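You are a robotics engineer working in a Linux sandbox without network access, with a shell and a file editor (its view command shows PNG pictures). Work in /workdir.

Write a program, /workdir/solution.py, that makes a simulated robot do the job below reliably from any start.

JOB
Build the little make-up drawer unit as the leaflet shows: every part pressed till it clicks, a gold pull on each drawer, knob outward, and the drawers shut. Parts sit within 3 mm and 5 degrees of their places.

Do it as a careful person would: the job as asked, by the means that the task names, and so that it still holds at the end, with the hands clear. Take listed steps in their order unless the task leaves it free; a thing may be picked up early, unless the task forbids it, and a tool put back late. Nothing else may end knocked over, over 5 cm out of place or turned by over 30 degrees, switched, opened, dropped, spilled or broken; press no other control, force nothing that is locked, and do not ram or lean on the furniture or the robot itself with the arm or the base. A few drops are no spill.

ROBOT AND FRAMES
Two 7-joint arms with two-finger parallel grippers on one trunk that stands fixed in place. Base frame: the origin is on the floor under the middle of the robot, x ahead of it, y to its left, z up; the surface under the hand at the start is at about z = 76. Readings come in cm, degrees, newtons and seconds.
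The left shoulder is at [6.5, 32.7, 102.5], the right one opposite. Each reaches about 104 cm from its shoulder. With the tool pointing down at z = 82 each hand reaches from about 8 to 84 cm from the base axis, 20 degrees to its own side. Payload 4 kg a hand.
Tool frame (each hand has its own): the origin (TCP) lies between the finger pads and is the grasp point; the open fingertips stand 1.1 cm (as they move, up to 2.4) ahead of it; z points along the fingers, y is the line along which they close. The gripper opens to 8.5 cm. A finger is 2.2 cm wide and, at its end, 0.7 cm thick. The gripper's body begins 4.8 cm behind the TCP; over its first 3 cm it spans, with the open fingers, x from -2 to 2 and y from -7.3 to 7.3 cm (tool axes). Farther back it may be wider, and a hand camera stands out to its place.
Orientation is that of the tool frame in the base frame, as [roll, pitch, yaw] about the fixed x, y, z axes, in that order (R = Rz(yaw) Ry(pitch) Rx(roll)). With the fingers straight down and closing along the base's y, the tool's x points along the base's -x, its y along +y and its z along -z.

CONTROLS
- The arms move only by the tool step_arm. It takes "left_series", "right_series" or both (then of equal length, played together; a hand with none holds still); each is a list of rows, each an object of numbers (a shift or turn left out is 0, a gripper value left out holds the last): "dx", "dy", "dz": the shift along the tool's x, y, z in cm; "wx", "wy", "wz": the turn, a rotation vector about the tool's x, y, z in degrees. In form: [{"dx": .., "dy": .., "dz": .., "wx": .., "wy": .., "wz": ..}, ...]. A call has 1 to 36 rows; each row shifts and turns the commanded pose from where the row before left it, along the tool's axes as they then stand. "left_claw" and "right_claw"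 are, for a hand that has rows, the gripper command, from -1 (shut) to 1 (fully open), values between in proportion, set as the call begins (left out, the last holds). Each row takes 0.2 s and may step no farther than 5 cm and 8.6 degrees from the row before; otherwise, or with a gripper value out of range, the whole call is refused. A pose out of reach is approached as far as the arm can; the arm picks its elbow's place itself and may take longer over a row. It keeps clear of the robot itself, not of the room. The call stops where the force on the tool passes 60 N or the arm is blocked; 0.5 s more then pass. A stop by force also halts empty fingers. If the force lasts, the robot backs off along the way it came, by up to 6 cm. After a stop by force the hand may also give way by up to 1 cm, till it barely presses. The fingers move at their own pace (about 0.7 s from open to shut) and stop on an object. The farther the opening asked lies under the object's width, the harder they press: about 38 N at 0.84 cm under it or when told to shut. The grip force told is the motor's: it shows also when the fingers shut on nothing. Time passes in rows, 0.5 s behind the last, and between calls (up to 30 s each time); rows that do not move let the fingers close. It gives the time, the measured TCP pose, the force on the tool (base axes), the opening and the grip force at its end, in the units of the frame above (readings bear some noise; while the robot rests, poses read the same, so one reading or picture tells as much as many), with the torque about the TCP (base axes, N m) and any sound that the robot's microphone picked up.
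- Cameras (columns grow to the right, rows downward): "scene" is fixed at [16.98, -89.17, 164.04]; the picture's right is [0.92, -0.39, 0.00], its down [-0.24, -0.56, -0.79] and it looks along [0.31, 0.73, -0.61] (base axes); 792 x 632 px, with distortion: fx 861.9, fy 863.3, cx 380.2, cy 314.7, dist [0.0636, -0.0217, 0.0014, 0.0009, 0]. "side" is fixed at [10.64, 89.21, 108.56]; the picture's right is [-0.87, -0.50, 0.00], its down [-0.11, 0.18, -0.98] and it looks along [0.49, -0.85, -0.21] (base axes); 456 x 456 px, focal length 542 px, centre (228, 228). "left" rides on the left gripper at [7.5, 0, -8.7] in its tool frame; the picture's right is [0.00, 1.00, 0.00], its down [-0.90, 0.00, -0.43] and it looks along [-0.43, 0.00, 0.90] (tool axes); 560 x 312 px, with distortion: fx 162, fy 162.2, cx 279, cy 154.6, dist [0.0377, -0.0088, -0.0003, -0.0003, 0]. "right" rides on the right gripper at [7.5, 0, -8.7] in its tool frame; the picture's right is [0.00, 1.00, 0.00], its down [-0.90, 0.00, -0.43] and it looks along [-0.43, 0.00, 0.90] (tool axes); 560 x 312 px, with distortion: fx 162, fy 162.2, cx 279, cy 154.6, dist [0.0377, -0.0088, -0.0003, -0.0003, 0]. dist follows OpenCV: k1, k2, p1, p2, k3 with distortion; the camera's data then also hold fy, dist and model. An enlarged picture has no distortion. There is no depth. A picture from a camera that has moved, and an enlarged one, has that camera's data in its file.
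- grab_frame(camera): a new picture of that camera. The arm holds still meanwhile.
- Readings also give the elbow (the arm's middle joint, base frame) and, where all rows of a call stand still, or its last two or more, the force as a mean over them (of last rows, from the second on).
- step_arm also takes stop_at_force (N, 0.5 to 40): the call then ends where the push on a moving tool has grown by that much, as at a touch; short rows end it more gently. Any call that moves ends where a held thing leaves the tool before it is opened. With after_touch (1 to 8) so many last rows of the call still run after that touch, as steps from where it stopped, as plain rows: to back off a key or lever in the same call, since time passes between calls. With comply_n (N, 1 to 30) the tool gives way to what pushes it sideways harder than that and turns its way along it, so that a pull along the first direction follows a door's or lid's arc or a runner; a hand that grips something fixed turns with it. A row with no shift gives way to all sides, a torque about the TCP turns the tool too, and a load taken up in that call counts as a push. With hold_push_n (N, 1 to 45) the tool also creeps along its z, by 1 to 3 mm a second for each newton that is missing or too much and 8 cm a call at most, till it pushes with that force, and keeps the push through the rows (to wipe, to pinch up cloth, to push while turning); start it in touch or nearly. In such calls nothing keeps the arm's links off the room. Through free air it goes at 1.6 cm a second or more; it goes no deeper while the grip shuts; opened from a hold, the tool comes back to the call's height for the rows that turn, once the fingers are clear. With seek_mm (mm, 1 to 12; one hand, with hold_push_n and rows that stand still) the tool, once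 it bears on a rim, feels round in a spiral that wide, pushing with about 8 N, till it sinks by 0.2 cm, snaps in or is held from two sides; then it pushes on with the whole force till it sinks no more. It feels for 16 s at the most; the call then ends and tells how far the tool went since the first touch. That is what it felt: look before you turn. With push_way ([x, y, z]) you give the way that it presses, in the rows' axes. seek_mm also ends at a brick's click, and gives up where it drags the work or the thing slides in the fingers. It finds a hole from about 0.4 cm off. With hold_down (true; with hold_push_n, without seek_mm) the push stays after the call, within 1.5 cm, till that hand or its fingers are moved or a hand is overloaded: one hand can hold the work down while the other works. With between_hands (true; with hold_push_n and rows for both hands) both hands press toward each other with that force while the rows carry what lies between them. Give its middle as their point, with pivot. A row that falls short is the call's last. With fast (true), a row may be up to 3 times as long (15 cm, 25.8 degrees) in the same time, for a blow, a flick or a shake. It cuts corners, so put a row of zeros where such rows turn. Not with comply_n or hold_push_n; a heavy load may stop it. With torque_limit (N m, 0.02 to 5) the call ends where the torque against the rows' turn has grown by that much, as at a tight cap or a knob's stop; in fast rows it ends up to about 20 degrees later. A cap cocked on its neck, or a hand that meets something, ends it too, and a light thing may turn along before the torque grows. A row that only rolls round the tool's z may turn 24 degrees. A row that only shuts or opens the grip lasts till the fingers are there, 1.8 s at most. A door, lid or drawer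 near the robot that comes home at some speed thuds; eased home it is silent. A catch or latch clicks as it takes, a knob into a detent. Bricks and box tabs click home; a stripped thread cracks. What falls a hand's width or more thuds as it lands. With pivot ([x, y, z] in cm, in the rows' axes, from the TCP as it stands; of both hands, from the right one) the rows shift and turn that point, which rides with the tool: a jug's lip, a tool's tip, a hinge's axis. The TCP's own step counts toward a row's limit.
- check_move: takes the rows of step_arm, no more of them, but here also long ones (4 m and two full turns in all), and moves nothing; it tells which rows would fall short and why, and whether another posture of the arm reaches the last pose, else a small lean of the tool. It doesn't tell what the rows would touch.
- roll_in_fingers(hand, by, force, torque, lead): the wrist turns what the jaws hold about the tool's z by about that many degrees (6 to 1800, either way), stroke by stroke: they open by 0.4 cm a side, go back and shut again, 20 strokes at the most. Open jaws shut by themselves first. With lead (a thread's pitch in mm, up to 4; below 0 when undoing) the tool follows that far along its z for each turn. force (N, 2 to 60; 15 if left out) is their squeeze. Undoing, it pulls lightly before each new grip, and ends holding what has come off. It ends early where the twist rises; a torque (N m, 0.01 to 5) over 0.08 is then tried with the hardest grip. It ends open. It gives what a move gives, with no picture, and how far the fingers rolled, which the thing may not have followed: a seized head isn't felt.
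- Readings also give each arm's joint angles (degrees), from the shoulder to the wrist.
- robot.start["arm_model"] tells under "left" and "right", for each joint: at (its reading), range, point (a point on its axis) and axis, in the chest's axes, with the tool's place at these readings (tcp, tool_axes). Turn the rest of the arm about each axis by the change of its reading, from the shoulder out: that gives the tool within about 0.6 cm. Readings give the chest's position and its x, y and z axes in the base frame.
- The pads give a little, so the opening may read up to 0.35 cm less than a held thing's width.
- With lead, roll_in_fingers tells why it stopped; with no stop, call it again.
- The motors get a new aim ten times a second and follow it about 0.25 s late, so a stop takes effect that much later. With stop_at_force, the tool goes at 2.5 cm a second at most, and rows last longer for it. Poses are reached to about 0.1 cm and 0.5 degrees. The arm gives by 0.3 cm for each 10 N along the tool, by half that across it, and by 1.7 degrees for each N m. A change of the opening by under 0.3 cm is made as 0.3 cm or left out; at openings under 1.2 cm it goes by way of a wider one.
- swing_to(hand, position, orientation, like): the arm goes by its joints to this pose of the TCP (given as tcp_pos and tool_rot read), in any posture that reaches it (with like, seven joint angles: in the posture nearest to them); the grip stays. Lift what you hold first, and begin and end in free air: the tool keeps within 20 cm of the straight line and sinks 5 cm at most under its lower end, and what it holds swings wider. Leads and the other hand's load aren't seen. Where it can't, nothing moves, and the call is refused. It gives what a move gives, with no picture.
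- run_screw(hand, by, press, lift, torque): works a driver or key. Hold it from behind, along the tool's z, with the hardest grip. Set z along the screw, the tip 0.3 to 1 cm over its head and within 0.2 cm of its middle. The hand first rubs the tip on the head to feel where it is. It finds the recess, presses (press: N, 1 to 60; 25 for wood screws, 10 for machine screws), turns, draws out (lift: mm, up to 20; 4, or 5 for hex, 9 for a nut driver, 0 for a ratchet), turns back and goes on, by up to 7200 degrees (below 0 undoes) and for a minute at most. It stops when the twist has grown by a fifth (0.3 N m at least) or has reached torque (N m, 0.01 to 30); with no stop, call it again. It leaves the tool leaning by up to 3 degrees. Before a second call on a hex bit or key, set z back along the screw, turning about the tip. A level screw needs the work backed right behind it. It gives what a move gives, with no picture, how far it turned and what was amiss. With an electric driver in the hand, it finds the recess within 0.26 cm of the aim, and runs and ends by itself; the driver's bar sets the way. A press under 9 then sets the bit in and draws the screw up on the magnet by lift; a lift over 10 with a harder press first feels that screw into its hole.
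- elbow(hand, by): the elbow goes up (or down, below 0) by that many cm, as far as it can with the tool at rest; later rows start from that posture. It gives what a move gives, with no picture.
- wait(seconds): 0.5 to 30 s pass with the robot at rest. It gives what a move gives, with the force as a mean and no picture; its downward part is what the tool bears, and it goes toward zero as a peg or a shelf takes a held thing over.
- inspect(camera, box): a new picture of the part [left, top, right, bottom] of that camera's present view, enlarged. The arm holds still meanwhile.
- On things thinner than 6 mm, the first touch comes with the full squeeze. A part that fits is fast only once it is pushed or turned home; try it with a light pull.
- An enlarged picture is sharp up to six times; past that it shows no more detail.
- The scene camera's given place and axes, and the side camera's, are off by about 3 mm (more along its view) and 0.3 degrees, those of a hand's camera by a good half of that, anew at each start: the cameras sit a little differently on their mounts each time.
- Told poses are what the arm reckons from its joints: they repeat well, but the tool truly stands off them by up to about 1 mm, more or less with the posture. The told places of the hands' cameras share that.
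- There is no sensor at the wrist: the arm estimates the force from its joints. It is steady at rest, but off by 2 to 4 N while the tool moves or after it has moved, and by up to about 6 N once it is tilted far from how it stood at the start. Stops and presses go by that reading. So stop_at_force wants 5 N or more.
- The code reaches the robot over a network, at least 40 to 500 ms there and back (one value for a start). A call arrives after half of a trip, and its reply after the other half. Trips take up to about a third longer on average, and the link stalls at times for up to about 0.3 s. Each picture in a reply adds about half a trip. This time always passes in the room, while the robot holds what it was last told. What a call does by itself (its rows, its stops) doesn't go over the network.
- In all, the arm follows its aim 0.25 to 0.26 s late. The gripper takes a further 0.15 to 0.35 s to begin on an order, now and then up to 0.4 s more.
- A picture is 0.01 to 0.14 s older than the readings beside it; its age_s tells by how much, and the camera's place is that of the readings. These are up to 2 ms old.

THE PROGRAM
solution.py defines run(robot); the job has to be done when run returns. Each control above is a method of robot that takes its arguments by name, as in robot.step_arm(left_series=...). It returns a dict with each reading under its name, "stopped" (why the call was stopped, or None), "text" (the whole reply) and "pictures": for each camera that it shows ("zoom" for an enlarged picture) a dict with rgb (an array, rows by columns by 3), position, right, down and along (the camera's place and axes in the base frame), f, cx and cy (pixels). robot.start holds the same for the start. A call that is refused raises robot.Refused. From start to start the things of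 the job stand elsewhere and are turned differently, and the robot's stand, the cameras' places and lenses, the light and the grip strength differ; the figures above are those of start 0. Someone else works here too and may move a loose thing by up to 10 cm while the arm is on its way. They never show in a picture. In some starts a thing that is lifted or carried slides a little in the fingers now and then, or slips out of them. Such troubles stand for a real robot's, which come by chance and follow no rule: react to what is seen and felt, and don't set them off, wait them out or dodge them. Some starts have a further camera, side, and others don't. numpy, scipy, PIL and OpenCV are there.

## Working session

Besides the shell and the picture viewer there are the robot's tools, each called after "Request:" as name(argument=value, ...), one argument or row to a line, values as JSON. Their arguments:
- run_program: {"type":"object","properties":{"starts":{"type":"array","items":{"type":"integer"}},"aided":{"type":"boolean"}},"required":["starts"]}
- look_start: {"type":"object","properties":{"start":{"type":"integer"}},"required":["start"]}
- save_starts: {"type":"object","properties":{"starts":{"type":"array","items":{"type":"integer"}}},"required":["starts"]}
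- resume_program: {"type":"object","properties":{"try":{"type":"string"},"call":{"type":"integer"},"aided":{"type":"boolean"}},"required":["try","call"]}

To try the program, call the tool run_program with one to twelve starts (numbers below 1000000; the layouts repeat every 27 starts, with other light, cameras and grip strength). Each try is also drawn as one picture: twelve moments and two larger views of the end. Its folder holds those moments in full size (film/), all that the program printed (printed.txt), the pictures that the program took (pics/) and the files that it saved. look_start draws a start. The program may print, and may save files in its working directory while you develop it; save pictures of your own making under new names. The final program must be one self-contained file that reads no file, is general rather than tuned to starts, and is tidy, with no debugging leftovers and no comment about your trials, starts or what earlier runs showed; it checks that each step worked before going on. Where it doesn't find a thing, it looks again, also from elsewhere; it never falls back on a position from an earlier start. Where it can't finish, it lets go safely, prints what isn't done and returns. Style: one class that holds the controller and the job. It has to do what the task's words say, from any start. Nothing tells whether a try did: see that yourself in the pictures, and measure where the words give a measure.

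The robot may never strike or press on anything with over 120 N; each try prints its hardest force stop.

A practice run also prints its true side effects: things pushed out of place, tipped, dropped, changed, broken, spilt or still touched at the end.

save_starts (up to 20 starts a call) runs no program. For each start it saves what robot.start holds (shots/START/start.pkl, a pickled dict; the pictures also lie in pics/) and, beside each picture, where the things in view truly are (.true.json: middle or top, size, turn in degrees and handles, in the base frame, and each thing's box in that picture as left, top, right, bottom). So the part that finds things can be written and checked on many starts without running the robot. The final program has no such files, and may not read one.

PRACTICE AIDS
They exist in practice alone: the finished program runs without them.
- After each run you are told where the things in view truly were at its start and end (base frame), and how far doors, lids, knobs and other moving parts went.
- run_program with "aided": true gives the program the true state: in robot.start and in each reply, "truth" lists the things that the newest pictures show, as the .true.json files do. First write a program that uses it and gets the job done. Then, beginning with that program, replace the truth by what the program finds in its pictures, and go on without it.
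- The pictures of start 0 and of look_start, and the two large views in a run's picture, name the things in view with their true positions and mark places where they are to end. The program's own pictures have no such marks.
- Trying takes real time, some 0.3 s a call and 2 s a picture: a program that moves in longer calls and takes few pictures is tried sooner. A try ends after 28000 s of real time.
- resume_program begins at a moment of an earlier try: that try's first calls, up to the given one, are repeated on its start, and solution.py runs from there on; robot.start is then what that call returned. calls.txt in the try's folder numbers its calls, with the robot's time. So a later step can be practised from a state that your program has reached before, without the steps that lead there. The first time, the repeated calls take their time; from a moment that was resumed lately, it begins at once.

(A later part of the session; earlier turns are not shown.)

```bash
cd /workdir && cat src/b_vision.py src/c_find.py; cat dev/rec.py; cat dev/e6.py; cat dev/mk.sh; cat dev/ed.py; cat dev/sum.sh
```

```text
# ---------------------------------------------------------------- pictures

def view_of(picture, offset=0.0):
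    """An enlarged picture, with its camera's place corrected by offset."""
    rgb = picture['rgb']
    red, green, blue = np.log(rgb.astype(np.float32) + 18).transpose(2, 0, 1)
    tones = np.dstack([(red + green + blue) / 3, 1.2 * (red - green), 0.9 * ((red + green) / 2 - blue)])
    return Record(rgb=rgb, tones=cv2.GaussianBlur(tones, (0, 0), 0.6), eye=np.array(picture['position']) + offset,
                  axes=np.array([picture['right'], picture['down'], picture['along']]), f=picture['f'],
                  centre=np.array([picture['cx'], picture['cy']]), size=np.array(rgb.shape[1::-1]), blockers=[])


def moved(view, change):
    return Record(**{**vars(view), 'eye': carry(change, view.eye), 'axes': view.axes @ change[:3, :3].T})


def project(view, points):
    local = (points - view.eye) @ view.axes.T
    return view.f * local[..., :2] / np.maximum(local[..., 2:], 0.1) + view.centre


def rays_of(view, pixels):
    flat = (np.asarray(pixels, float) - view.centre) / view.f
    return np.concatenate([flat, np.ones_like(flat[..., :1])], -1) @ view.axes


def at_height(view, pixels, z):
    rays = rays_of(view, pixels)
    return view.eye + rays * (z - view.eye[2]) / np.minimum(rays[..., 2:], -1e-3)


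def hidden(points, eye, boxes, pose):
    """Which points the boxes hide from the eye."""
    start = carry(inverse(pose), points)
    way = carry(inverse(pose), eye) - start
    way[np.abs(way) < 1e-9] = 1e-9
    hits = (boxes[None] - start[:, None, :, None]) / way[:, None, :, None]
    enter, leave = hits.min(-1).max(-1), hits.max(-1).min(-1)
    return ((enter < leave) & (leave > 0) & (enter < 1)).any(1)


def seen_edges(view, shape, pose, others=()):
    """The points on a part's rounded edges that a view shows, with their pixels and their normals in the picture."""
    points = carry(pose, shape.points)
    first, second, tangents = (v @ pose[:3, :3].T for v in (*shape.normals, shape.tangents))
    to_eye = unit(view.eye - points)
    pixels = project(view, points)
    facing = np.sum(first * to_eye, 1), np.sum(second * to_eye, 1)
    keep = np.where(shape.convex, np.maximum(*facing), np.minimum(*facing)) > 0
    keep &= ((pixels > 3) & (pixels < view.size - 4)).all(1) & (np.abs(np.sum(tangents * to_eye, 1)) < 0.99)
    for boxes, where in [(shape.boxes, pose), *view.blockers, *others]:
        if keep.any():
            keep[keep] = ~hidden((points + 0.01 * (first + second))[keep], view.eye, boxes, where)
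    across = unit(np.cross(tangents, to_eye))
    across *= np.sign(np.sum(across * (first + second), 1))[:, None]
    bulge = np.where((np.minimum(*facing) < 0)[:, None], across, unit(first + second))
    points = (points + shape.bevel[:, None] * (bulge - first - second))[keep]
    pixels = project(view, points)
    along = unit(project(view, points + 0.01 * tangents[keep]) - pixels)
    return points, pixels, along[:, ::-1] * (1, -1)


def edge_profiles(view, pixels, normals, reach):
    """Along each normal: how strong an edge lies at each whole pixel (0 to 1), and its exact offset."""
    offsets = np.arange(-reach - 3, reach + 4)
    sideways = np.linspace(-3, 3, 5)
    grid = (pixels[:, None, None] + normals[:, None, None] * offsets[:, None]
            + (normals[:, ::-1] * (1, -1))[:, None, None] * sideways[:, None, None]).astype(np.float32)
    grid = grid.reshape(-1, len(offsets), 2)
    strips = cv2.remap(view.tones, grid, None, cv2.INTER_LINEAR, borderMode=cv2.BORDER_REPLICATE)
    strips = strips.reshape(len(pixels), len(sideways), len(offsets), 3)
    slope = np.linalg.norm(ndimage.gaussian_filter1d(strips.mean(1), 0.7, axis=1, order=1), axis=-1)
    askew = np.linalg.norm(strips[:, 3:].mean(1) - strips[:, :2].mean(1), axis=-1) / 4.5
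    before, here, after = slope[:, 2:-4], slope[:, 3:-3], slope[:, 4:-2]
    contrast = np.maximum(here - 1.5 * askew[:, 3:-3] - 0.003, 0) * ((here >= before) & (here > after))
    bend = np.minimum(before - 2 * here + after, -1e-9)
    return contrast / (contrast + 0.02), offsets[3:-3] + np.clip(0.5 * (before - after) / bend, -0.5, 0.5)


def measure_edges(views, shape, pose, pivot, spread, others):
    """Edge profiles about the outline of a part, and how its motion in the pivot's frame shifts that outline."""
    found = []
    for view in views:
        points, pixels, normals = seen_edges(view, shape, pose, others)
        if len(points):
            axes = pivot[:3, :3].T[:, None]
            moves = np.concatenate([axes + 0 * points, np.radians(np.cross(axes, points - place_of(pivot)))])
            slopes = np.sum((project(view, points + 0.01 * moves) - pixels) * normals, -1).T / 0.01
            found.append((view, pixels, normals, slopes, view.f / np.linalg.norm(points - view.eye, axis=1)))
    if sum(len(f[1]) for f in found) < 12:
        return None
    slopes, scale = (np.concatenate([f[k] for f in found]) for k in (3, 4))
    sway = np.linalg.norm(slopes * spread, axis=1)
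    reach = int(np.clip(2.5 * np.percentile(sway, 90) + 5, 6, 120))
    strength, offsets = map(np.vstack, zip(*(edge_profiles(*f[:3], reach) for f in found)))
    return Record(slopes=slopes, strength=strength, offsets=offsets, reach=reach, scale=scale, sway=np.median(sway))


def search_motion(edges, spread, tries):
    """Motions within spread that bring the outline onto edges in the picture, best first, and their scores."""
    draw = np.random.default_rng(0)
    some = draw.permutation(len(edges.slopes))[:220]
    slopes, rows = edges.slopes[some].T, np.arange(len(some))
    motions = draw.uniform(-2, 2, (tries, 6)) * spread
    motions[0] = 0
    for width, kept in ((0.25, 60), (0.12, 20), (0.06, 8)):
        blur = max(1.0, width * edges.sway)
        taps = np.arange(-int(2.5 * blur), int(2.5 * blur) + 1)
        table = np.exp(ndimage.grey_dilation(np.log(edges.strength[some] + 1e-3),
                                             structure=-0.5 * (taps[None] / blur) ** 2))
        columns = np.clip(np.rint(motions @ slopes).astype(int) + edges.reach, 0, 2 * edges.reach)
        scores = table[rows, columns].mean(1) - 0.002 * np.sum((motions / np.maximum(spread, 1e-9)) ** 2, 1)
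        order = np.argsort(-scores)[:kept]
        best = motions[order]
        motions = np.vstack([best, np.repeat(best, tries // (2 * kept), 0)])
        motions[kept:] += draw.normal(0, width, (len(motions) - kept, 6)) * spread
    return best, scores[order]


def polish_motion(edges, motion, gone, spread, widths):
    """Least squares on the nearest edges; gone is the motion made before. Also gives the share of outline found."""
    rows = np.arange(len(edges.slopes))
    prior = np.diag(1 / np.maximum(spread, 1e-4) ** 2)
    for width in widths:
        misses = edges.offsets - (edges.slopes @ motion)[:, None]
        likely = edges.strength * np.exp(-0.5 * (misses / width) ** 2)
        pick = likely.argmax(1)
        weights = likely[rows, pick] / (0.06 * edges.scale + 1) ** 2
        normal = (edges.slopes.T * weights) @ edges.slopes + prior
        motion = motion + np.linalg.solve(normal, (edges.slopes.T * weights) @ misses[rows, pick]
                                          - prior @ (gone + motion))
    near = np.abs(misses) < np.maximum(1.0, 0.04 * edges.scale)[:, None]
    return motion, np.minimum((edges.strength * near).max(1) / 0.4, 1).mean()


def fit(views, shape, pose, spread, pivot=None, others=(), tries=2000):
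    """Fits a part to pictures. It may shift along and turn about the pivot's axes (its own, if none is given) by
    about twice the six numbers in spread. Gives the pose and the share of its outline that the pictures bear out."""
    spread = np.array(spread, float)
    hinge = np.eye(4) if pivot is None else inverse(pose) @ pivot
    gone, share = np.zeros(6), 0.0
    for stage, (span, widths) in enumerate(((1.0, (3, 2, 1.5)), (0.25, (2, 1.5, 1)), (0.0, (1.5, 1, 1, 0.8, 0.8)))):
        edges = measure_edges(views, shape, pose, pose @ hinge, span * spread, others)
        if edges is None:
            return pose, 0.0
        starts = search_motion(edges, span * spread, tries >> stage)[0][:3] if span and tries else [np.zeros(6)]
        motion, share = max((polish_motion(edges, m, gone, spread, widths) for m in starts), key=lambda m: m[1])
        pose = pose @ hinge @ shift(*motion[:3]) @ turn(*motion[3:]) @ inverse(hinge)
        gone += motion
    return pose, share



# ---------------------------------------------------------------- finding parts from above

CELL = 0.2
PLAN = np.dstack(np.meshgrid(np.arange(36, 90, CELL), np.arange(-62, 62, CELL), indexing='ij'))
RIM_HEIGHTS = {'plinth': 1.6, 'tray': 3.2, 'drawer': 3.0}


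def laid_flat(view, z):
    """A view's tones as they lie on the level plane at z, and which cells of that plane the view takes in."""
    pixels = project(view, np.dstack([PLAN, np.full(PLAN.shape[:2], z)])).astype(np.float32)
    return (cv2.remap(view.tones, pixels, None, cv2.INTER_LINEAR, borderMode=cv2.BORDER_REPLICATE),
            ((pixels > 3) & (pixels < view.size - 4)).all(-1))


def overhead(views, z, feature):
    """The mean of a feature of the tones on the plane at z; the view from most nearly above counts most."""
    total = weight = 0
    for view in views:
        tones, inside = laid_flat(view, z)
        share = inside / np.sum((PLAN - view.eye[:2]) ** 2 + 15 ** 2, -1) ** 2
        total, weight = total + share * feature(tones), weight + share
    return total / np.maximum(weight, 1e-20)


def woodenness(tones):
    redness, yellowness = tones[..., 1], tones[..., 2]
    return (yellowness > 0.22) & (redness > 0.05) & (redness < 1.1 * yellowness)


def goldenness(tones):
    return tones[..., 2] - 0.5 * np.abs(tones[..., 1] - 0.2)


def edge_field(tones):
    """Edges as complex numbers: their length (0 to 1) tells the contrast, their angle twice the normal's."""
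    slopes = cv2.Sobel(tones, cv2.CV_32F, 0, 1, scale=1 / 8) + 1j * cv2.Sobel(tones, cv2.CV_32F, 1, 0, scale=1 / 8)
    field = np.sum(slopes ** 2, -1)
    return field / (np.abs(field) + 0.025 ** 2)


def peaks(scores, apart, count):
    """The cells of the highest local maxima."""
    cells = np.argwhere(scores == ndimage.maximum_filter(scores, int(2 * apart / CELL)))
    return [tuple(cell) for cell in cells[np.argsort(-scores[tuple(cells.T)])[:count]]]


def find_board(views, z):
    """The pose of the board's outline that takes in the most wood."""
    wood, best = overhead(views, z, woodenness).astype(np.float32), (-1, None)
    for yaw in range(-10, 11):
        kernel = np.zeros((241, 451), np.float32)
        corners = carry(turn(z=yaw), SHAPES['board'].corners)[:, 1::-1] / CELL + (225, 120)
        cv2.fillConvexPoly(kernel, cv2.convexHull(np.rint(corners).astype(np.int32)), 1)
        scores = cv2.filter2D(wood, -1, kernel, borderType=cv2.BORDER_CONSTANT)
        best = max(best, (scores.max(), shift(*PLAN[peaks(scores, 5, 1)[0]], z) @ turn(z=yaw)), key=lambda b: b[0])
    return best[1]


def find_rims(views, kind, z):
    """Poses, up to half a turn, at which the rim of a kind of part lies best on edges in the views."""
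    shape = SHAPES[kind]
    on_rim = np.abs(shape.points[:, 2] - RIM_HEIGHTS[kind]) + np.abs(shape.tangents[:, 2]) < 0.01
    field = ndimage.gaussian_filter(overhead(views, z + RIM_HEIGHTS[kind], edge_field), 0.15 / CELL).astype(np.complex64)
    yaws, scores = np.arange(-90, 90, 3), []
    for yaw in yaws:
        cells = np.rint(carry(turn(z=yaw), shape.points[on_rim])[:, :2] / CELL).astype(int) + 50
        along = carry(turn(z=yaw), shape.tangents[on_rim])
        kernel = np.zeros((101, 101), np.complex64)
        np.add.at(kernel, tuple(cells.T), -(along[:, 0] + 1j * along[:, 1]) ** 2)
        scores.append(sum(cv2.filter2D(part(field), -1, part(kernel)) for part in (np.real, np.imag)))
    best = np.argmax(scores, 0)
    return [shift(*PLAN[cell], z) @ turn(z=yaws[best[cell]]) for cell in peaks(np.max(scores, 0), 3, 14)]


def find_gold(views, z):
    """The places of the most golden spots. A pull may glare in one view, so the best view counts most."""
    maps = [ndimage.gaussian_filter(goldenness(tones) * inside, 0.6 / CELL)
            for tones, inside in (laid_flat(view, z + 0.8) for view in views)]
    scores = np.max(maps, 0) + ndimage.gaussian_filter(overhead(views, z + 0.8, goldenness), 0.6 / CELL) / 2
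    return [shift(*PLAN[cell], z + 0.8) for cell in peaks(scores, 1.6, 14)]


def notch_contrast(views, pose):
    """How much the middle of a drawer's front wall stands out from the wall on either side of it."""
    across, total = np.linspace(-2, 2, 41), 0.0
    flanks = np.abs(across) > 0.95
    for view, z in itertools.product(views, (3.0, 2.6, 2.2, 1.8)):
        pixels = project(view, carry(pose, [(-4.55, y, z) for y in across])).astype(np.float32)
        tones = cv2.remap(view.tones, pixels[None], None, cv2.INTER_LINEAR, borderMode=cv2.BORDER_REPLICATE)[0]
        slope, mean = np.polyfit(across[flanks], tones[flanks], 1)
        unevenness = np.linalg.norm(tones - mean - np.outer(across, slope), axis=1)
        middle, beside = unevenness[np.abs(across) < 0.7].mean(), unevenness[flanks].mean()
        total += max(0, middle - 2 * beside) / (middle + 0.03)
    return total / len(views)


def way_out(spot, board):
    """The way from the board's inner part to a spot, in the board's frame."""
    place, inner = carry(inverse(board), place_of(spot))[:2], SHAPES['board'].bounds[:2, 1] - 1.5
    return np.append(place - np.clip(place, -inner, inner), 0)


def resting_poses(spot, board):
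    """The ways in which a pull may lie at a spot: on any face, on the board, on the table or tipped between them."""
    (x, y, _), outward = carry(inverse(board), place_of(spot)), way_out(spot, board)
    out = np.linalg.norm(outward)
    grounds = ([shift(x, y)] * int(out < 2.2) + [shift(x, y, -0.9)] * int(out > 2.0)
               + [shift(x, y, -0.25) @ turn(*30 * np.cross((0, 0, 1), unit(outward)))] * int(0.8 < out < 3.2))
    faces = [(0.8, np.eye(4), 360), (1.2, turn(x=90), 360), (1.075, turn(y=90), 180), (1.075, turn(y=-90), 180)]
    return [shift(z=height) @ board @ ground @ turn(z=yaw) @ face
            for ground in grounds for height, face, circle in faces for yaw in range(0, circle, 20)]


import pickle as _pk, time as _tm
np.set_printoptions(precision=2,suppress=True,linewidth=200)
def P6(p): return np.array([*place_of(p),*rotvec_of(p)])
class Dev(DrawerUnitBuilder):
    tag=''
    def __init__(s, robot):
        s.log=open('log.txt','w',buffering=1); s.nv=0; s.nc=0
        super().__init__(robot); s.truth=list(robot.start.get('truth') or [])
    def say(s,*a): print(*[P6(x) if isinstance(x,np.ndarray) and x.shape==(4,4) else round(x,2) if isinstance(x,float) else x for x in a],file=s.log)
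    note=say
    def call(s,control,**k):
        r=super().call(control,**k); s.nc+=1; h=s.hand
        if control!='inspect' and h:
            extra=[l for l in r['text'].split('\n') if l and not l.startswith(('time','left_','right_','chest','left joints','right joints','stopped'))]
            o={a:b for a,b in k.items() if 'series' not in a and control=='step_arm'}
            s.say(f"  #{s.nc} {h[0]} t={r['time']} n={len(k.get(h+'_series',[]))} {o or ''} p={r[h+'_tcp_pos']} r={r[h+'_tool_rot']} F={r[h+'_ft_force']} w={r[h+'_width']} q={np.round(r[h+'_joint angles']).astype(int).tolist()}", (r['stopped'] or '')[:120], extra or '')
        return r
    def look(s, points, margin=1.0, hand=None):
        v=super().look(points, margin, hand); hand=hand or s.hand
        d={a:b for a,b in vars(v).items() if a!='tones'}; d.update(tag=s.tag,hand=hand,worker=s.hand,told=s.tool(hand),opening=s.opening(hand),truth=s.readings.get('truth'),poses=dict(s.poses),load=s.load,grip=s.grip,bases={k:v[0] for k,v in s.fitted.items()})
        _pk.dump(d,open('v%03d.pkl'%s.nv,'wb')); s.say(f'  #{s.nc} view {s.nv} {hand[0]} {s.tag}'); s.nv+=1; return v

def run(robot):
    import traceback
    b=Dev(robot)
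    try: main(b)
    except Exception: b.say(traceback.format_exc()); print('EXC')

def main(b):
    b.tag='cal'; b.build(); b.tag='end'
    for h in SIDES: b.look_at('plinth',hand=h)
    b.say('DONE',_tm.process_time())
#!/bin/bash
# usage: mk.sh experiment.py
cd /workdir; cat src/[a-y]*.py dev/rec.py $1 > solution.py; python3 -m py_compile solution.py
def sub(f,a,b):
    f={'D':'/workdir/src/d_ctrl.py','C':'/workdir/src/c_find.py','A':'/workdir/src/a_geom.py','B':'/workdir/src/b_vision.py'}.get(f,f)
    s=open(f).read(); assert s.count(a)==1,(f,a,s.count(a))
    open(f,'w').write(s.replace(a,b))
def between(f,a,b,new):
    """replace from the start of a up to (not including) b"""
    f={'D':'/workdir/src/d_ctrl.py','C':'/workdir/src/c_find.py','A':'/workdir/src/a_geom.py','B':'/workdir/src/b_vision.py'}.get(f,f)
    s=open(f).read(); assert s.count(a)==1,(f,a,s.count(a)); i=s.index(a); j=s.index(b,i+1)
    open(f,'w').write(s[:i]+new+s[j:])
#!/bin/bash
# sum.sh RUN : setbacks per start
for d in /workdir/runs/$1_start*; do echo "== ${d##*/} $(grep -c MOUNTED $d/log.txt) mounted; seeks $(grep -c seek_mm $d/log.txt); $(tail -1 $d/log.txt | cut -c1-60)"; grep -nE '^(SETBACK|lost|Traceback|pressed.*False)|thud|left the tool' $d/log.txt | sed -E 's/ p=.*q=\[[^]]*\]//' | cut -c1-${2:-110} | grep -vE 'pressed \[ ?-?[0-9.]+ +-?[0-9.]+ +[0-9]\.[0-9]? *\] False'; done
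```

```bash
cd /workdir && cat dev/mock.py dev/m1.py; ls dev runs
```

```text
"""kinematic mock with blank pictures: python3 mock.py START"""
import sys,os,pickle,runpy,time,numpy as np
sys.path.insert(0,'/workdir/dev')
from tools import things,src
from scipy.spatial.transform import Rotation as Ro
g=src('a'); globals().update({k:v for k,v in g.items() if not k.startswith('__')})
class Robot:
    class Refused(Exception): pass
    def __init__(s,n):
        s.start=pickle.load(open(f'/workdir/shots/{n}/start.pkl','rb')); s.truth=things(n)
        if not any('plinth' in t['name'] for t in s.truth):
            b=[t for t in s.truth if 'back panel' in t['name']][0]['centre']
            s.truth.append(dict(name='cream plinth',centre=[b[0]-1.7,b[1]+19.5,77.7],yaw=-90,tilt=0))
        s.start['truth']=s.truth; s.t=0; s.P={}; s.w={}; s.tw={}
        for h in SIDES:
            s.P[h]=shift(*s.start[h+'_tcp_pos']); s.P[h][:3,:3]=Ro.from_euler('xyz',s.start[h+'_tool_rot'],degrees=True).as_matrix(); s.w[h]=8.5; s.tw[h]=posture(h,s.P[h])[2]
    def reply(s,**k):
        r=dict(time=round(s.t,1),text='',stopped=None,pictures={},truth=s.truth)
        for h in SIDES:
            r.update({h+'_tcp_pos':s.P[h][:3,3].round(2).tolist(),h+'_tool_rot':Ro.from_matrix(s.P[h][:3,:3]).as_euler('xyz',degrees=True).round(1).tolist(),h+'_width':s.w[h],h+'_ft_force':[0,0,0],h+'_joint angles':[-5,15,-25,95,5,70,-SIDES[h]*s.tw[h]]})
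        r.update(k); return r
    def step_arm(s,**k):
        for h in SIDES:
            rows=k.get(h+'_series')
            if not rows: continue
            assert len(rows)<=36
            if h+'_claw' in k:
                w=(k[h+'_claw']+1)*4.25; f=sys._getframe(); s.w[h]=w
                while f and f.f_code.co_name!='pick': f=f.f_back
                if f and w<.01: s.w[h]=f.f_locals['plan'].grasp.width
            for r in rows:
                d=[r[a] for a in('dx','dy','dz')]; w=[r[a] for a in('wx','wy','wz')]
                assert np.linalg.norm(d)<=5 and np.linalg.norm(w)<=8.6,(d,w)
                s.P[h]=s.P[h]@shift(*d)@turn(*w); s.t+=.2
                st,bend,tw=posture(h,s.P[h]); s.tw[h]+=wrap(tw-s.tw[h])
                if st>73.3 or abs(s.tw[h])>165 or bend>118 or bend<12:
                    if s.t>getattr(s,'last',-99)+20: print('posture!',h,round(s.t),np.round([st,bend,s.tw[h]]))
                    s.last=s.t
        s.t+=.5; return s.reply(text='heard: snap')
    def swing_to(s,hand,position,orientation,like):
        s.P[hand]=shift(*position); s.P[hand][:3,:3]=Ro.from_euler('xyz',orientation,degrees=True).as_matrix(); s.tw[hand]=posture(hand,s.P[hand])[2]; return s.reply()
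    def inspect(s,camera,box):
        P=s.P[camera]; A=CAMERA_AXES@P[:3,:3].T; k=560/(box[2]-box[0])
        return s.reply(pictures={'zoom':dict(rgb=np.zeros((312,560,3),np.uint8),position=carry(P,CAMERA_MOUNT),right=A[0],down=A[1],along=A[2],f=162*k,cx=(279-box[0])*k,cy=(154.6-box[1])*k)})
os.makedirs('/tmp/mock',exist_ok=True); os.chdir('/tmp/mock')
for n in sys.argv[1:]:
    r=Robot(int(n)); t=time.time(); G={}; exec(compile(open('/workdir/solution.py').read(),'solution.py','exec'),G); G['fit']=lambda v,s,p,*a,**k:(p,1.0); r.G=G; G['run'](r); print('start',n,'done',r.t,round(time.time()-t,1))
    os.system("grep -h -A22 -E 'Traceback' log.txt | tail -8; grep PLAN log.txt | awk '{printf \"%s%s:%s \",$2,$3,$4}'; echo")

import os
def stub_survey(b):
    if 'board' not in b.poses:
        T=b.truth; bd=[t for t in T if 'kit board' in t['name']][0]['centre']; board=shift(bd[0],bd[1],76.9)
        b.poses.update({name: board @ place for name, place in {**FIXTURES, **RACKED}.items()})
        b.poses.update({'rack ' + name: b.poses[name] @ turn(z=90 * (name == 'back')) for name in RACKED})
        b.parks = {hand: board @ shift(-24, 38 * side, 29) @ turn(x=-20 * side) @ turn(z=70 * side - 180) @ DOWN for hand, side in SIDES.items()}
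        cnt={}
        for t in T:
            k={'pink drawer':'drawer','gold drawer pull':'pull','cream top tray':'tray','cream plinth':'plinth'}.get(t['name'])
            if not k: continue
            cnt[k]=cnt.get(k,0)+1; n=k if k in('tray','plinth') else f'{k} {cnt[k]}'
            x,y,z=t['centre']; p=shift(x,y,76.9+0.8*(k=='pull'))@turn(z=t['yaw']+90)
            if k=='pull' and t['tilt']>5:
                ax=np.cross((0,0,1),unit(way_out(p,board))); p=shift(x,y,z)@turn(*t['tilt']*ax)@turn(z=t['yaw']+90)
            elif k=='pull' and os.environ.get('FLIP'): p=p@OVER
            b.poses[n]=p
    for n in list(b.former): b.put(n,b.former.pop(n))
def main(b):
    b.survey=lambda: stub_survey(b)
    b.build()
dev:
base.py
cmp.py
e1.py
e2.py
e3.py
e4.py
e5.py
e6.py
ed.py
lay.py
m1.py
mk.sh
mock.py
own.py
raw.py
rec.py
shapefit.py
show.py
src_old1
src_old2
sum.sh
t1.py
t2.py
t3.py
t4.py
t5.py
t6.py
t7.py
tools.py
tr.py

runs:
003_start0
004_start0
005_start0
006_start4
007_start4
008_start1
008_start11
008_start12
008_start13
008_start14
008_start16
008_start17
008_start18
008_start24
008_start26
008_start3
008_start5
009_start0
009_start19
009_start2
009_start21
009_start22
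009_start9
010_start0
010_start19
010_start2
010_start21
010_start9
011_start19
012_start0
012_start21
012_start27
012_start36
012_start48
012_start9
013_start0
013_start21
013_start4
013_start9
014_start1
014_start11
014_start12
014_start16
014_start17
014_start3
015_start0
015_start1
015_start12
015_start16
016_start10
016_start11
016_start16
016_start2
016_start21
016_start3
016_start4
016_start5
016_start6
016_start7
016_start8
016_start9
```

View /workdir/start0/pics/000_scene.png

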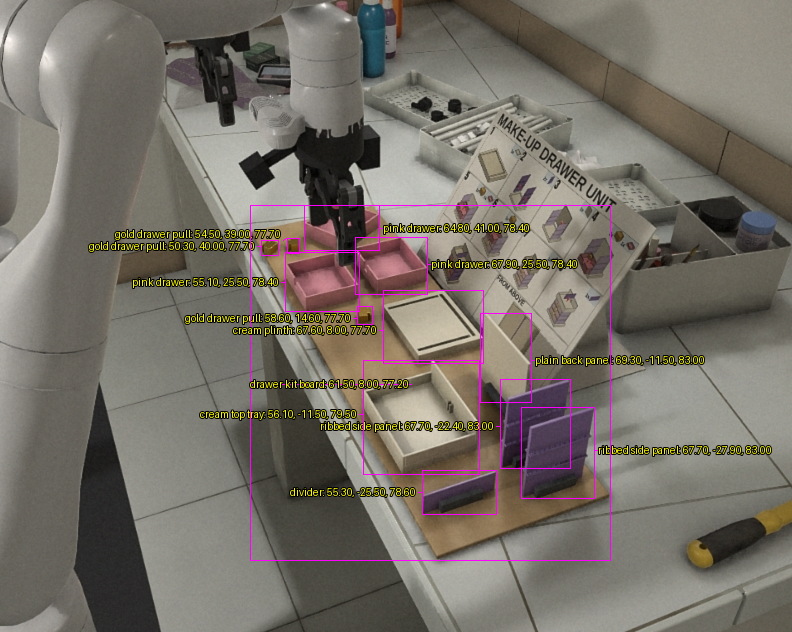

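```bash
cd /workdir && dev/sum.sh 016 130; cat dev/cmp.py dev/tr.py dev/show.py
```

```text
from tools import *
for s in map(int,sys.argv[1:]):
    print('==',s)
    for t in things(s):
        if any(k in t['name'] for k in ('pull','drawer','tray','plinth')):
            print({k:v for k,v in t.items() if k not in('box',)})
from tools import *
d='/workdir/runs/'+sys.argv[1]; key=sys.argv[2]
g=src('a','b'); vs=views(d)
for i in map(int,sys.argv[3:]):
    v=vs[i]; print(i,v.tag,v.load)
    for t in v.truth or []:
        if any(k in t['name'] for k in key.split(',')): print('   ',t['name'],t['centre'],t['yaw'],t['tilt'],t['foot_top_z'])
    if v.load: p=v.poses[v.load]; print('    est',np.round(p[:3,3],2),np.round(g['rotvec_of'](p),1))
"""show.py RUN_DIR views... : overlay of believed poses"""
from tools import *
g=src('a','b'); globals().update({k:v for k,v in g.items() if not k.startswith('__')})
ims=[]
for spec in sys.argv[1:]:
    if not spec.lstrip('-').isdigit(): d='/workdir/runs/'+spec; vs=views(d,None,g); continue
    v=vs[int(spec)]
    im=v.rgb.copy()
    for n,p in v.poses.items():
        if n.split()[0] in('table','leaflet','rack'): continue
        oth=[(shape_of(m).boxes,q) for m,q in v.poses.items() if m!=n and m.split()[0] not in('table','leaflet','board','rack')]
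        try: _,px,_=seen_edges(v,shape_of(n),p,oth)
        except Exception: continue
        for u in px: cv2.circle(im,tuple(int(x) for x in np.round(u*8)),5,(0,255,0) if n==v.load else (0,90,255),-1,cv2.LINE_AA,3)
    cv2.putText(im,f'{d[-7:]} {spec} {v.tag}',(4,14),0,0.45,(255,0,0)); ims.append(im)
sheet(ims,3 if len(ims)>4 else 2)bash: dev/sum.sh: Permission denied
```

```bash
cd /workdir && cat dev/lay.py; cat dev/tools.py | head -60; ls runs/016_start7 | head -20; cat runs/016_start7/printed.txt | head
```

```text
from tools import *
g=src('a')
ims=[]
sz={'drawer':(9.4,10.8),'pull':(2.15,2.4),'tray':(11.2,14),'plinth':(11.2,14),'side':(9,1.3),'back':(0.5,12),'divider':(10.3,.3),'board':(25,80)}
col={'drawer':(230,120,160),'pull':(255,200,0),'tray':(240,240,200),'plinth':(200,200,150),'side':(150,90,220),'back':(255,255,255),'divider':(150,90,220),'board':(120,80,40)}
for s in range(27):
    im=np.zeros((48*5,110*5,3),np.uint8)
    th=things(s); th.sort(key=lambda t:'board' not in t['name'])
    for t in th:
        n=t['name']; k=[k for k in ['board','pull','tray','plinth','side','back','divider','drawer'] if k in n]
        if not k: continue
        k=k[0]; a,b=sz[k]; P=g['shift'](*t['centre'])@g['turn'](z=t['yaw']+90)
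        c=g['carry'](P,[[-a/2,-b/2,0],[a/2,-b/2,0],[a/2,b/2,0],[-a/2,b/2,0]])
        px=np.stack([(55-c[:,1])*5,(86-c[:,0])*5],1).astype(np.int32)
        cv2.fillPoly(im,[px],col[k] if t.get('tilt',0)<5 else (255,0,0))
        if k in('drawer','tray','pull'): cv2.line(im,tuple(px[0]),tuple(px[3]),(0,0,255),2)
    cv2.putText(im,str(s),(5,20),0,0.7,(255,255,255),2)
    ims.append(im)
sheet(ims,3,'/workdir/view/a.png')
print(things(3))
import sys; sys.path.insert(0,'/workdir/dev')
from base import *
def load(f): return pickle.load(open(f,'rb'))
def rectify(p, o, ux, uy, ext, res=0.015, grid=1.0):
    """plane image: columns along ux, rows along uy; ext=(u0,u1,v0,v1)"""
    u = np.arange(ext[0],ext[1],res); v = np.arange(ext[2],ext[3],res)
    U,V = np.meshgrid(u,v)
    X = np.array(o,float)+U[...,None]*np.array(ux,float)+V[...,None]*np.array(uy,float)
    q = project(p, X.reshape(-1,3)).reshape(*U.shape,2).astype(np.float32)
    im = cv2.remap(p['rgb'], q[...,0], q[...,1], cv2.INTER_CUBIC)
    return im,u,v
def gridded(im,u,v,grid=1.0):
    im=im.copy()
    for g in np.arange(np.ceil(u[0]/grid)*grid,u[-1],grid):
        i=int(round((g-u[0])/(u[1]-u[0]))); im[::6,i]=(0,255,255); cv2.putText(im,'%g'%g,(i+2,12),0,0.4,(255,255,0))
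    for g in np.arange(np.ceil(v[0]/grid)*grid,v[-1],grid):
        i=int(round((g-v[0])/(v[1]-v[0]))); im[i,::6]=(0,255,255); cv2.putText(im,'%g'%g,(2,i-2),0,0.4,(255,255,0))
    return im
def edges(prof,u,thr=1.5):
    from scipy.ndimage import gaussian_filter1d
    g=np.linalg.norm(gaussian_filter1d(prof.astype(float),1.2,axis=0,order=1),axis=-1)
    return [(round(float(u[i]),3),round(float(g[i]),1)) for i in range(1,len(g)-1) if g[i]>thr and g[i]>=g[i-1] and g[i]>g[i+1]]
def save(f,im): cv2.imwrite(f,im[...,::-1])

def src(*names):
    import glob
    g={}
    for f in sorted(glob.glob('/workdir/src/*.py')):
        if not names or f.split('/')[-1][0] in names: exec(compile(open(f).read(),f,'exec'),g)
    return g
def draw(g,view,items,k=2,im=None):
    im=cv2.resize(view.rgb,None,fx=k,fy=k,interpolation=cv2.INTER_CUBIC) if im is None else im
    for shape,pose,col in items:
        _,px,_=g['seen_edges'](view,shape,pose)
        for u in px: cv2.circle(im,tuple(int(v) for v in np.round(((u+.5)*k-.5)*8)),6,col,-1,cv2.LINE_AA,3)
    return im
def views(d,tag=None,g=None):
    import glob,types
    out=[]
    for f in sorted(glob.glob(d+'/v[0-9]*.pkl')):
        v=load(f)
        if tag and not v['tag'].startswith(tag): continue
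        if g is not None:
            w=g['view_of'](dict(rgb=v['rgb'],position=v['eye'],right=v['axes'][0],down=v['axes'][1],along=v['axes'][2],f=v['f'],cx=v['centre'][0],cy=v['centre'][1]))
            v={**vars(w),**v}
        v=types.SimpleNamespace(**v); v.file=f; out.append(v)
    return out
def sheet(ims,n,f='/workdir/view/a.png'):
    H=max(i.shape[0] for i in ims); W=max(i.shape[1] for i in ims)
    ims=[np.pad(i,((0,H-i.shape[0]),(0,W-i.shape[1]),(0,0))) for i in ims]
    ims+= [ims[0]*0]*(-len(ims)%n)
    save(f,np.vstack([np.hstack(ims[i:i+n]) for i in range(0,len(ims),n)]))
def things(s):
    import json,glob
    th={}
    for f in sorted(glob.glob(f'/workdir/shots/{s%27}/pics/*.true.json')):
        for t in json.load(open(f))['things']: th[(t['name'],tuple(t['centre']))]=t
    return list(th.values())
calls.txt
film
film.png
log.txt
pics
printed.txt
solution.py
v000.pkl
v001.pkl
v002.pkl
v003.pkl
v004.pkl
v005.pkl
v006.pkl
v007.pkl
v008.pkl
v009.pkl
v010.pkl
v011.pkl
v012.pkl
Stopped: a pull is not to be found. Not done: middle drawer, top drawer, top tray, divider, shutting the drawers
```

```bash
cd /workdir && bash dev/sum.sh 016 130; cd dev && python3 lay.py >/dev/null
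```

```text
== 016_start10 8 mounted; seeks 1; DONE 57.9
400:lost pull 1
== 016_start11 7 mounted; seeks 1; DONE 153.69
373:lost drawer 2
374:lost pull 3
375:lost pull 1
553:lost drawer 2
580:SETBACK the fingers missed the pull
677:SETBACK a pull is not to be found
912:SETBACK the divider is not where it was
932:SETBACK the divider is not where it was
952:SETBACK the divider is not where it was
972:SETBACK the divider is not where it was
992:SETBACK the divider is not where it was
== 016_start16 8 mounted; seeks 0; DONE 56.84
== 016_start2 7 mounted; seeks 0; DONE 73.54
386:lost pull 1
544:SETBACK the pull is not where it was
742:  #507 r t=831.6 n=5  stopped in row 5 (right hand): the held thing left the tool; the commanded pose is now the measured one 
743:SETBACK the divider slipped out of the fingers
763:SETBACK the fingers missed the divider
783:SETBACK the fingers missed the divider
803:SETBACK the fingers missed the divider
823:SETBACK the fingers missed the divider
== 016_start21 4 mounted; seeks 1; DONE 221.5
394:  #277 l t=514.1 n=17  stopped in row 16 (left hand): the held thing left the tool; the commanded pose is now the measured one
395:SETBACK the pull slipped out of the fingers
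396:  #278 l t=516.2 n=4 {'left_claw': -0.17647058823529416}  ['heard: thud']
495:SETBACK a pull is not to be found
596:SETBACK a pull is not to be found
694:SETBACK a pull is not to be found
794:SETBACK a pull is not to be found
== 016_start3 5 mounted; seeks 21; DONE 104.76
676:SETBACK the pull does not go into its seat
847:SETBACK the pull does not go into its seat
887:SETBACK the pull is not where it was
1054:SETBACK the pull does not go into its seat
1236:SETBACK the pull does not go into its seat
== 016_start4 0 mounted; seeks 0; DONE 32.23
88:  #75 r t=170.5 n=5  stopped in row 5 (right hand): the held thing left the tool; the commanded pose is now the measured one 
89:SETBACK the side slipped out of the fingers
108:SETBACK the fingers missed the side
127:SETBACK the fingers missed the side
146:SETBACK the fingers missed the side
165:SETBACK the fingers missed the side
== 016_start5 8 mounted; seeks 2; DONE 54.3
== 016_start6 8 mounted; seeks 0; DONE 69.21
459:SETBACK the left hand was stopped on its way (out of reach)
610:SETBACK the left hand was stopped on its way (out of reach)
== 016_start7 4 mounted; seeks 0; DONE 232.39
378:  #264 l t=521.8 n=15  stopped in row 14 (left hand): the held thing left the tool; the commanded pose is now the measured one
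379:SETBACK the pull slipped out of the fingers
380:  #265 l t=524.1 n=4 {'left_claw': -0.23529411764705888}  ['heard: thud, thud']
474:SETBACK a pull is not to be found
570:SETBACK a pull is not to be found
666:SETBACK a pull is not to be found
762:SETBACK a pull is not to be found
== 016_start8 8 mounted; seeks 0; DONE 58.28
365:  #254 l t=428.7 n=21  stopped in row 11 (left hand): the held thing left the tool; the commanded pose is now the measured one
366:SETBACK the drawer slipped out of the fingers
514:lost drawer 2
== 016_start9 8 mounted; seeks 1; DONE 58.3
```

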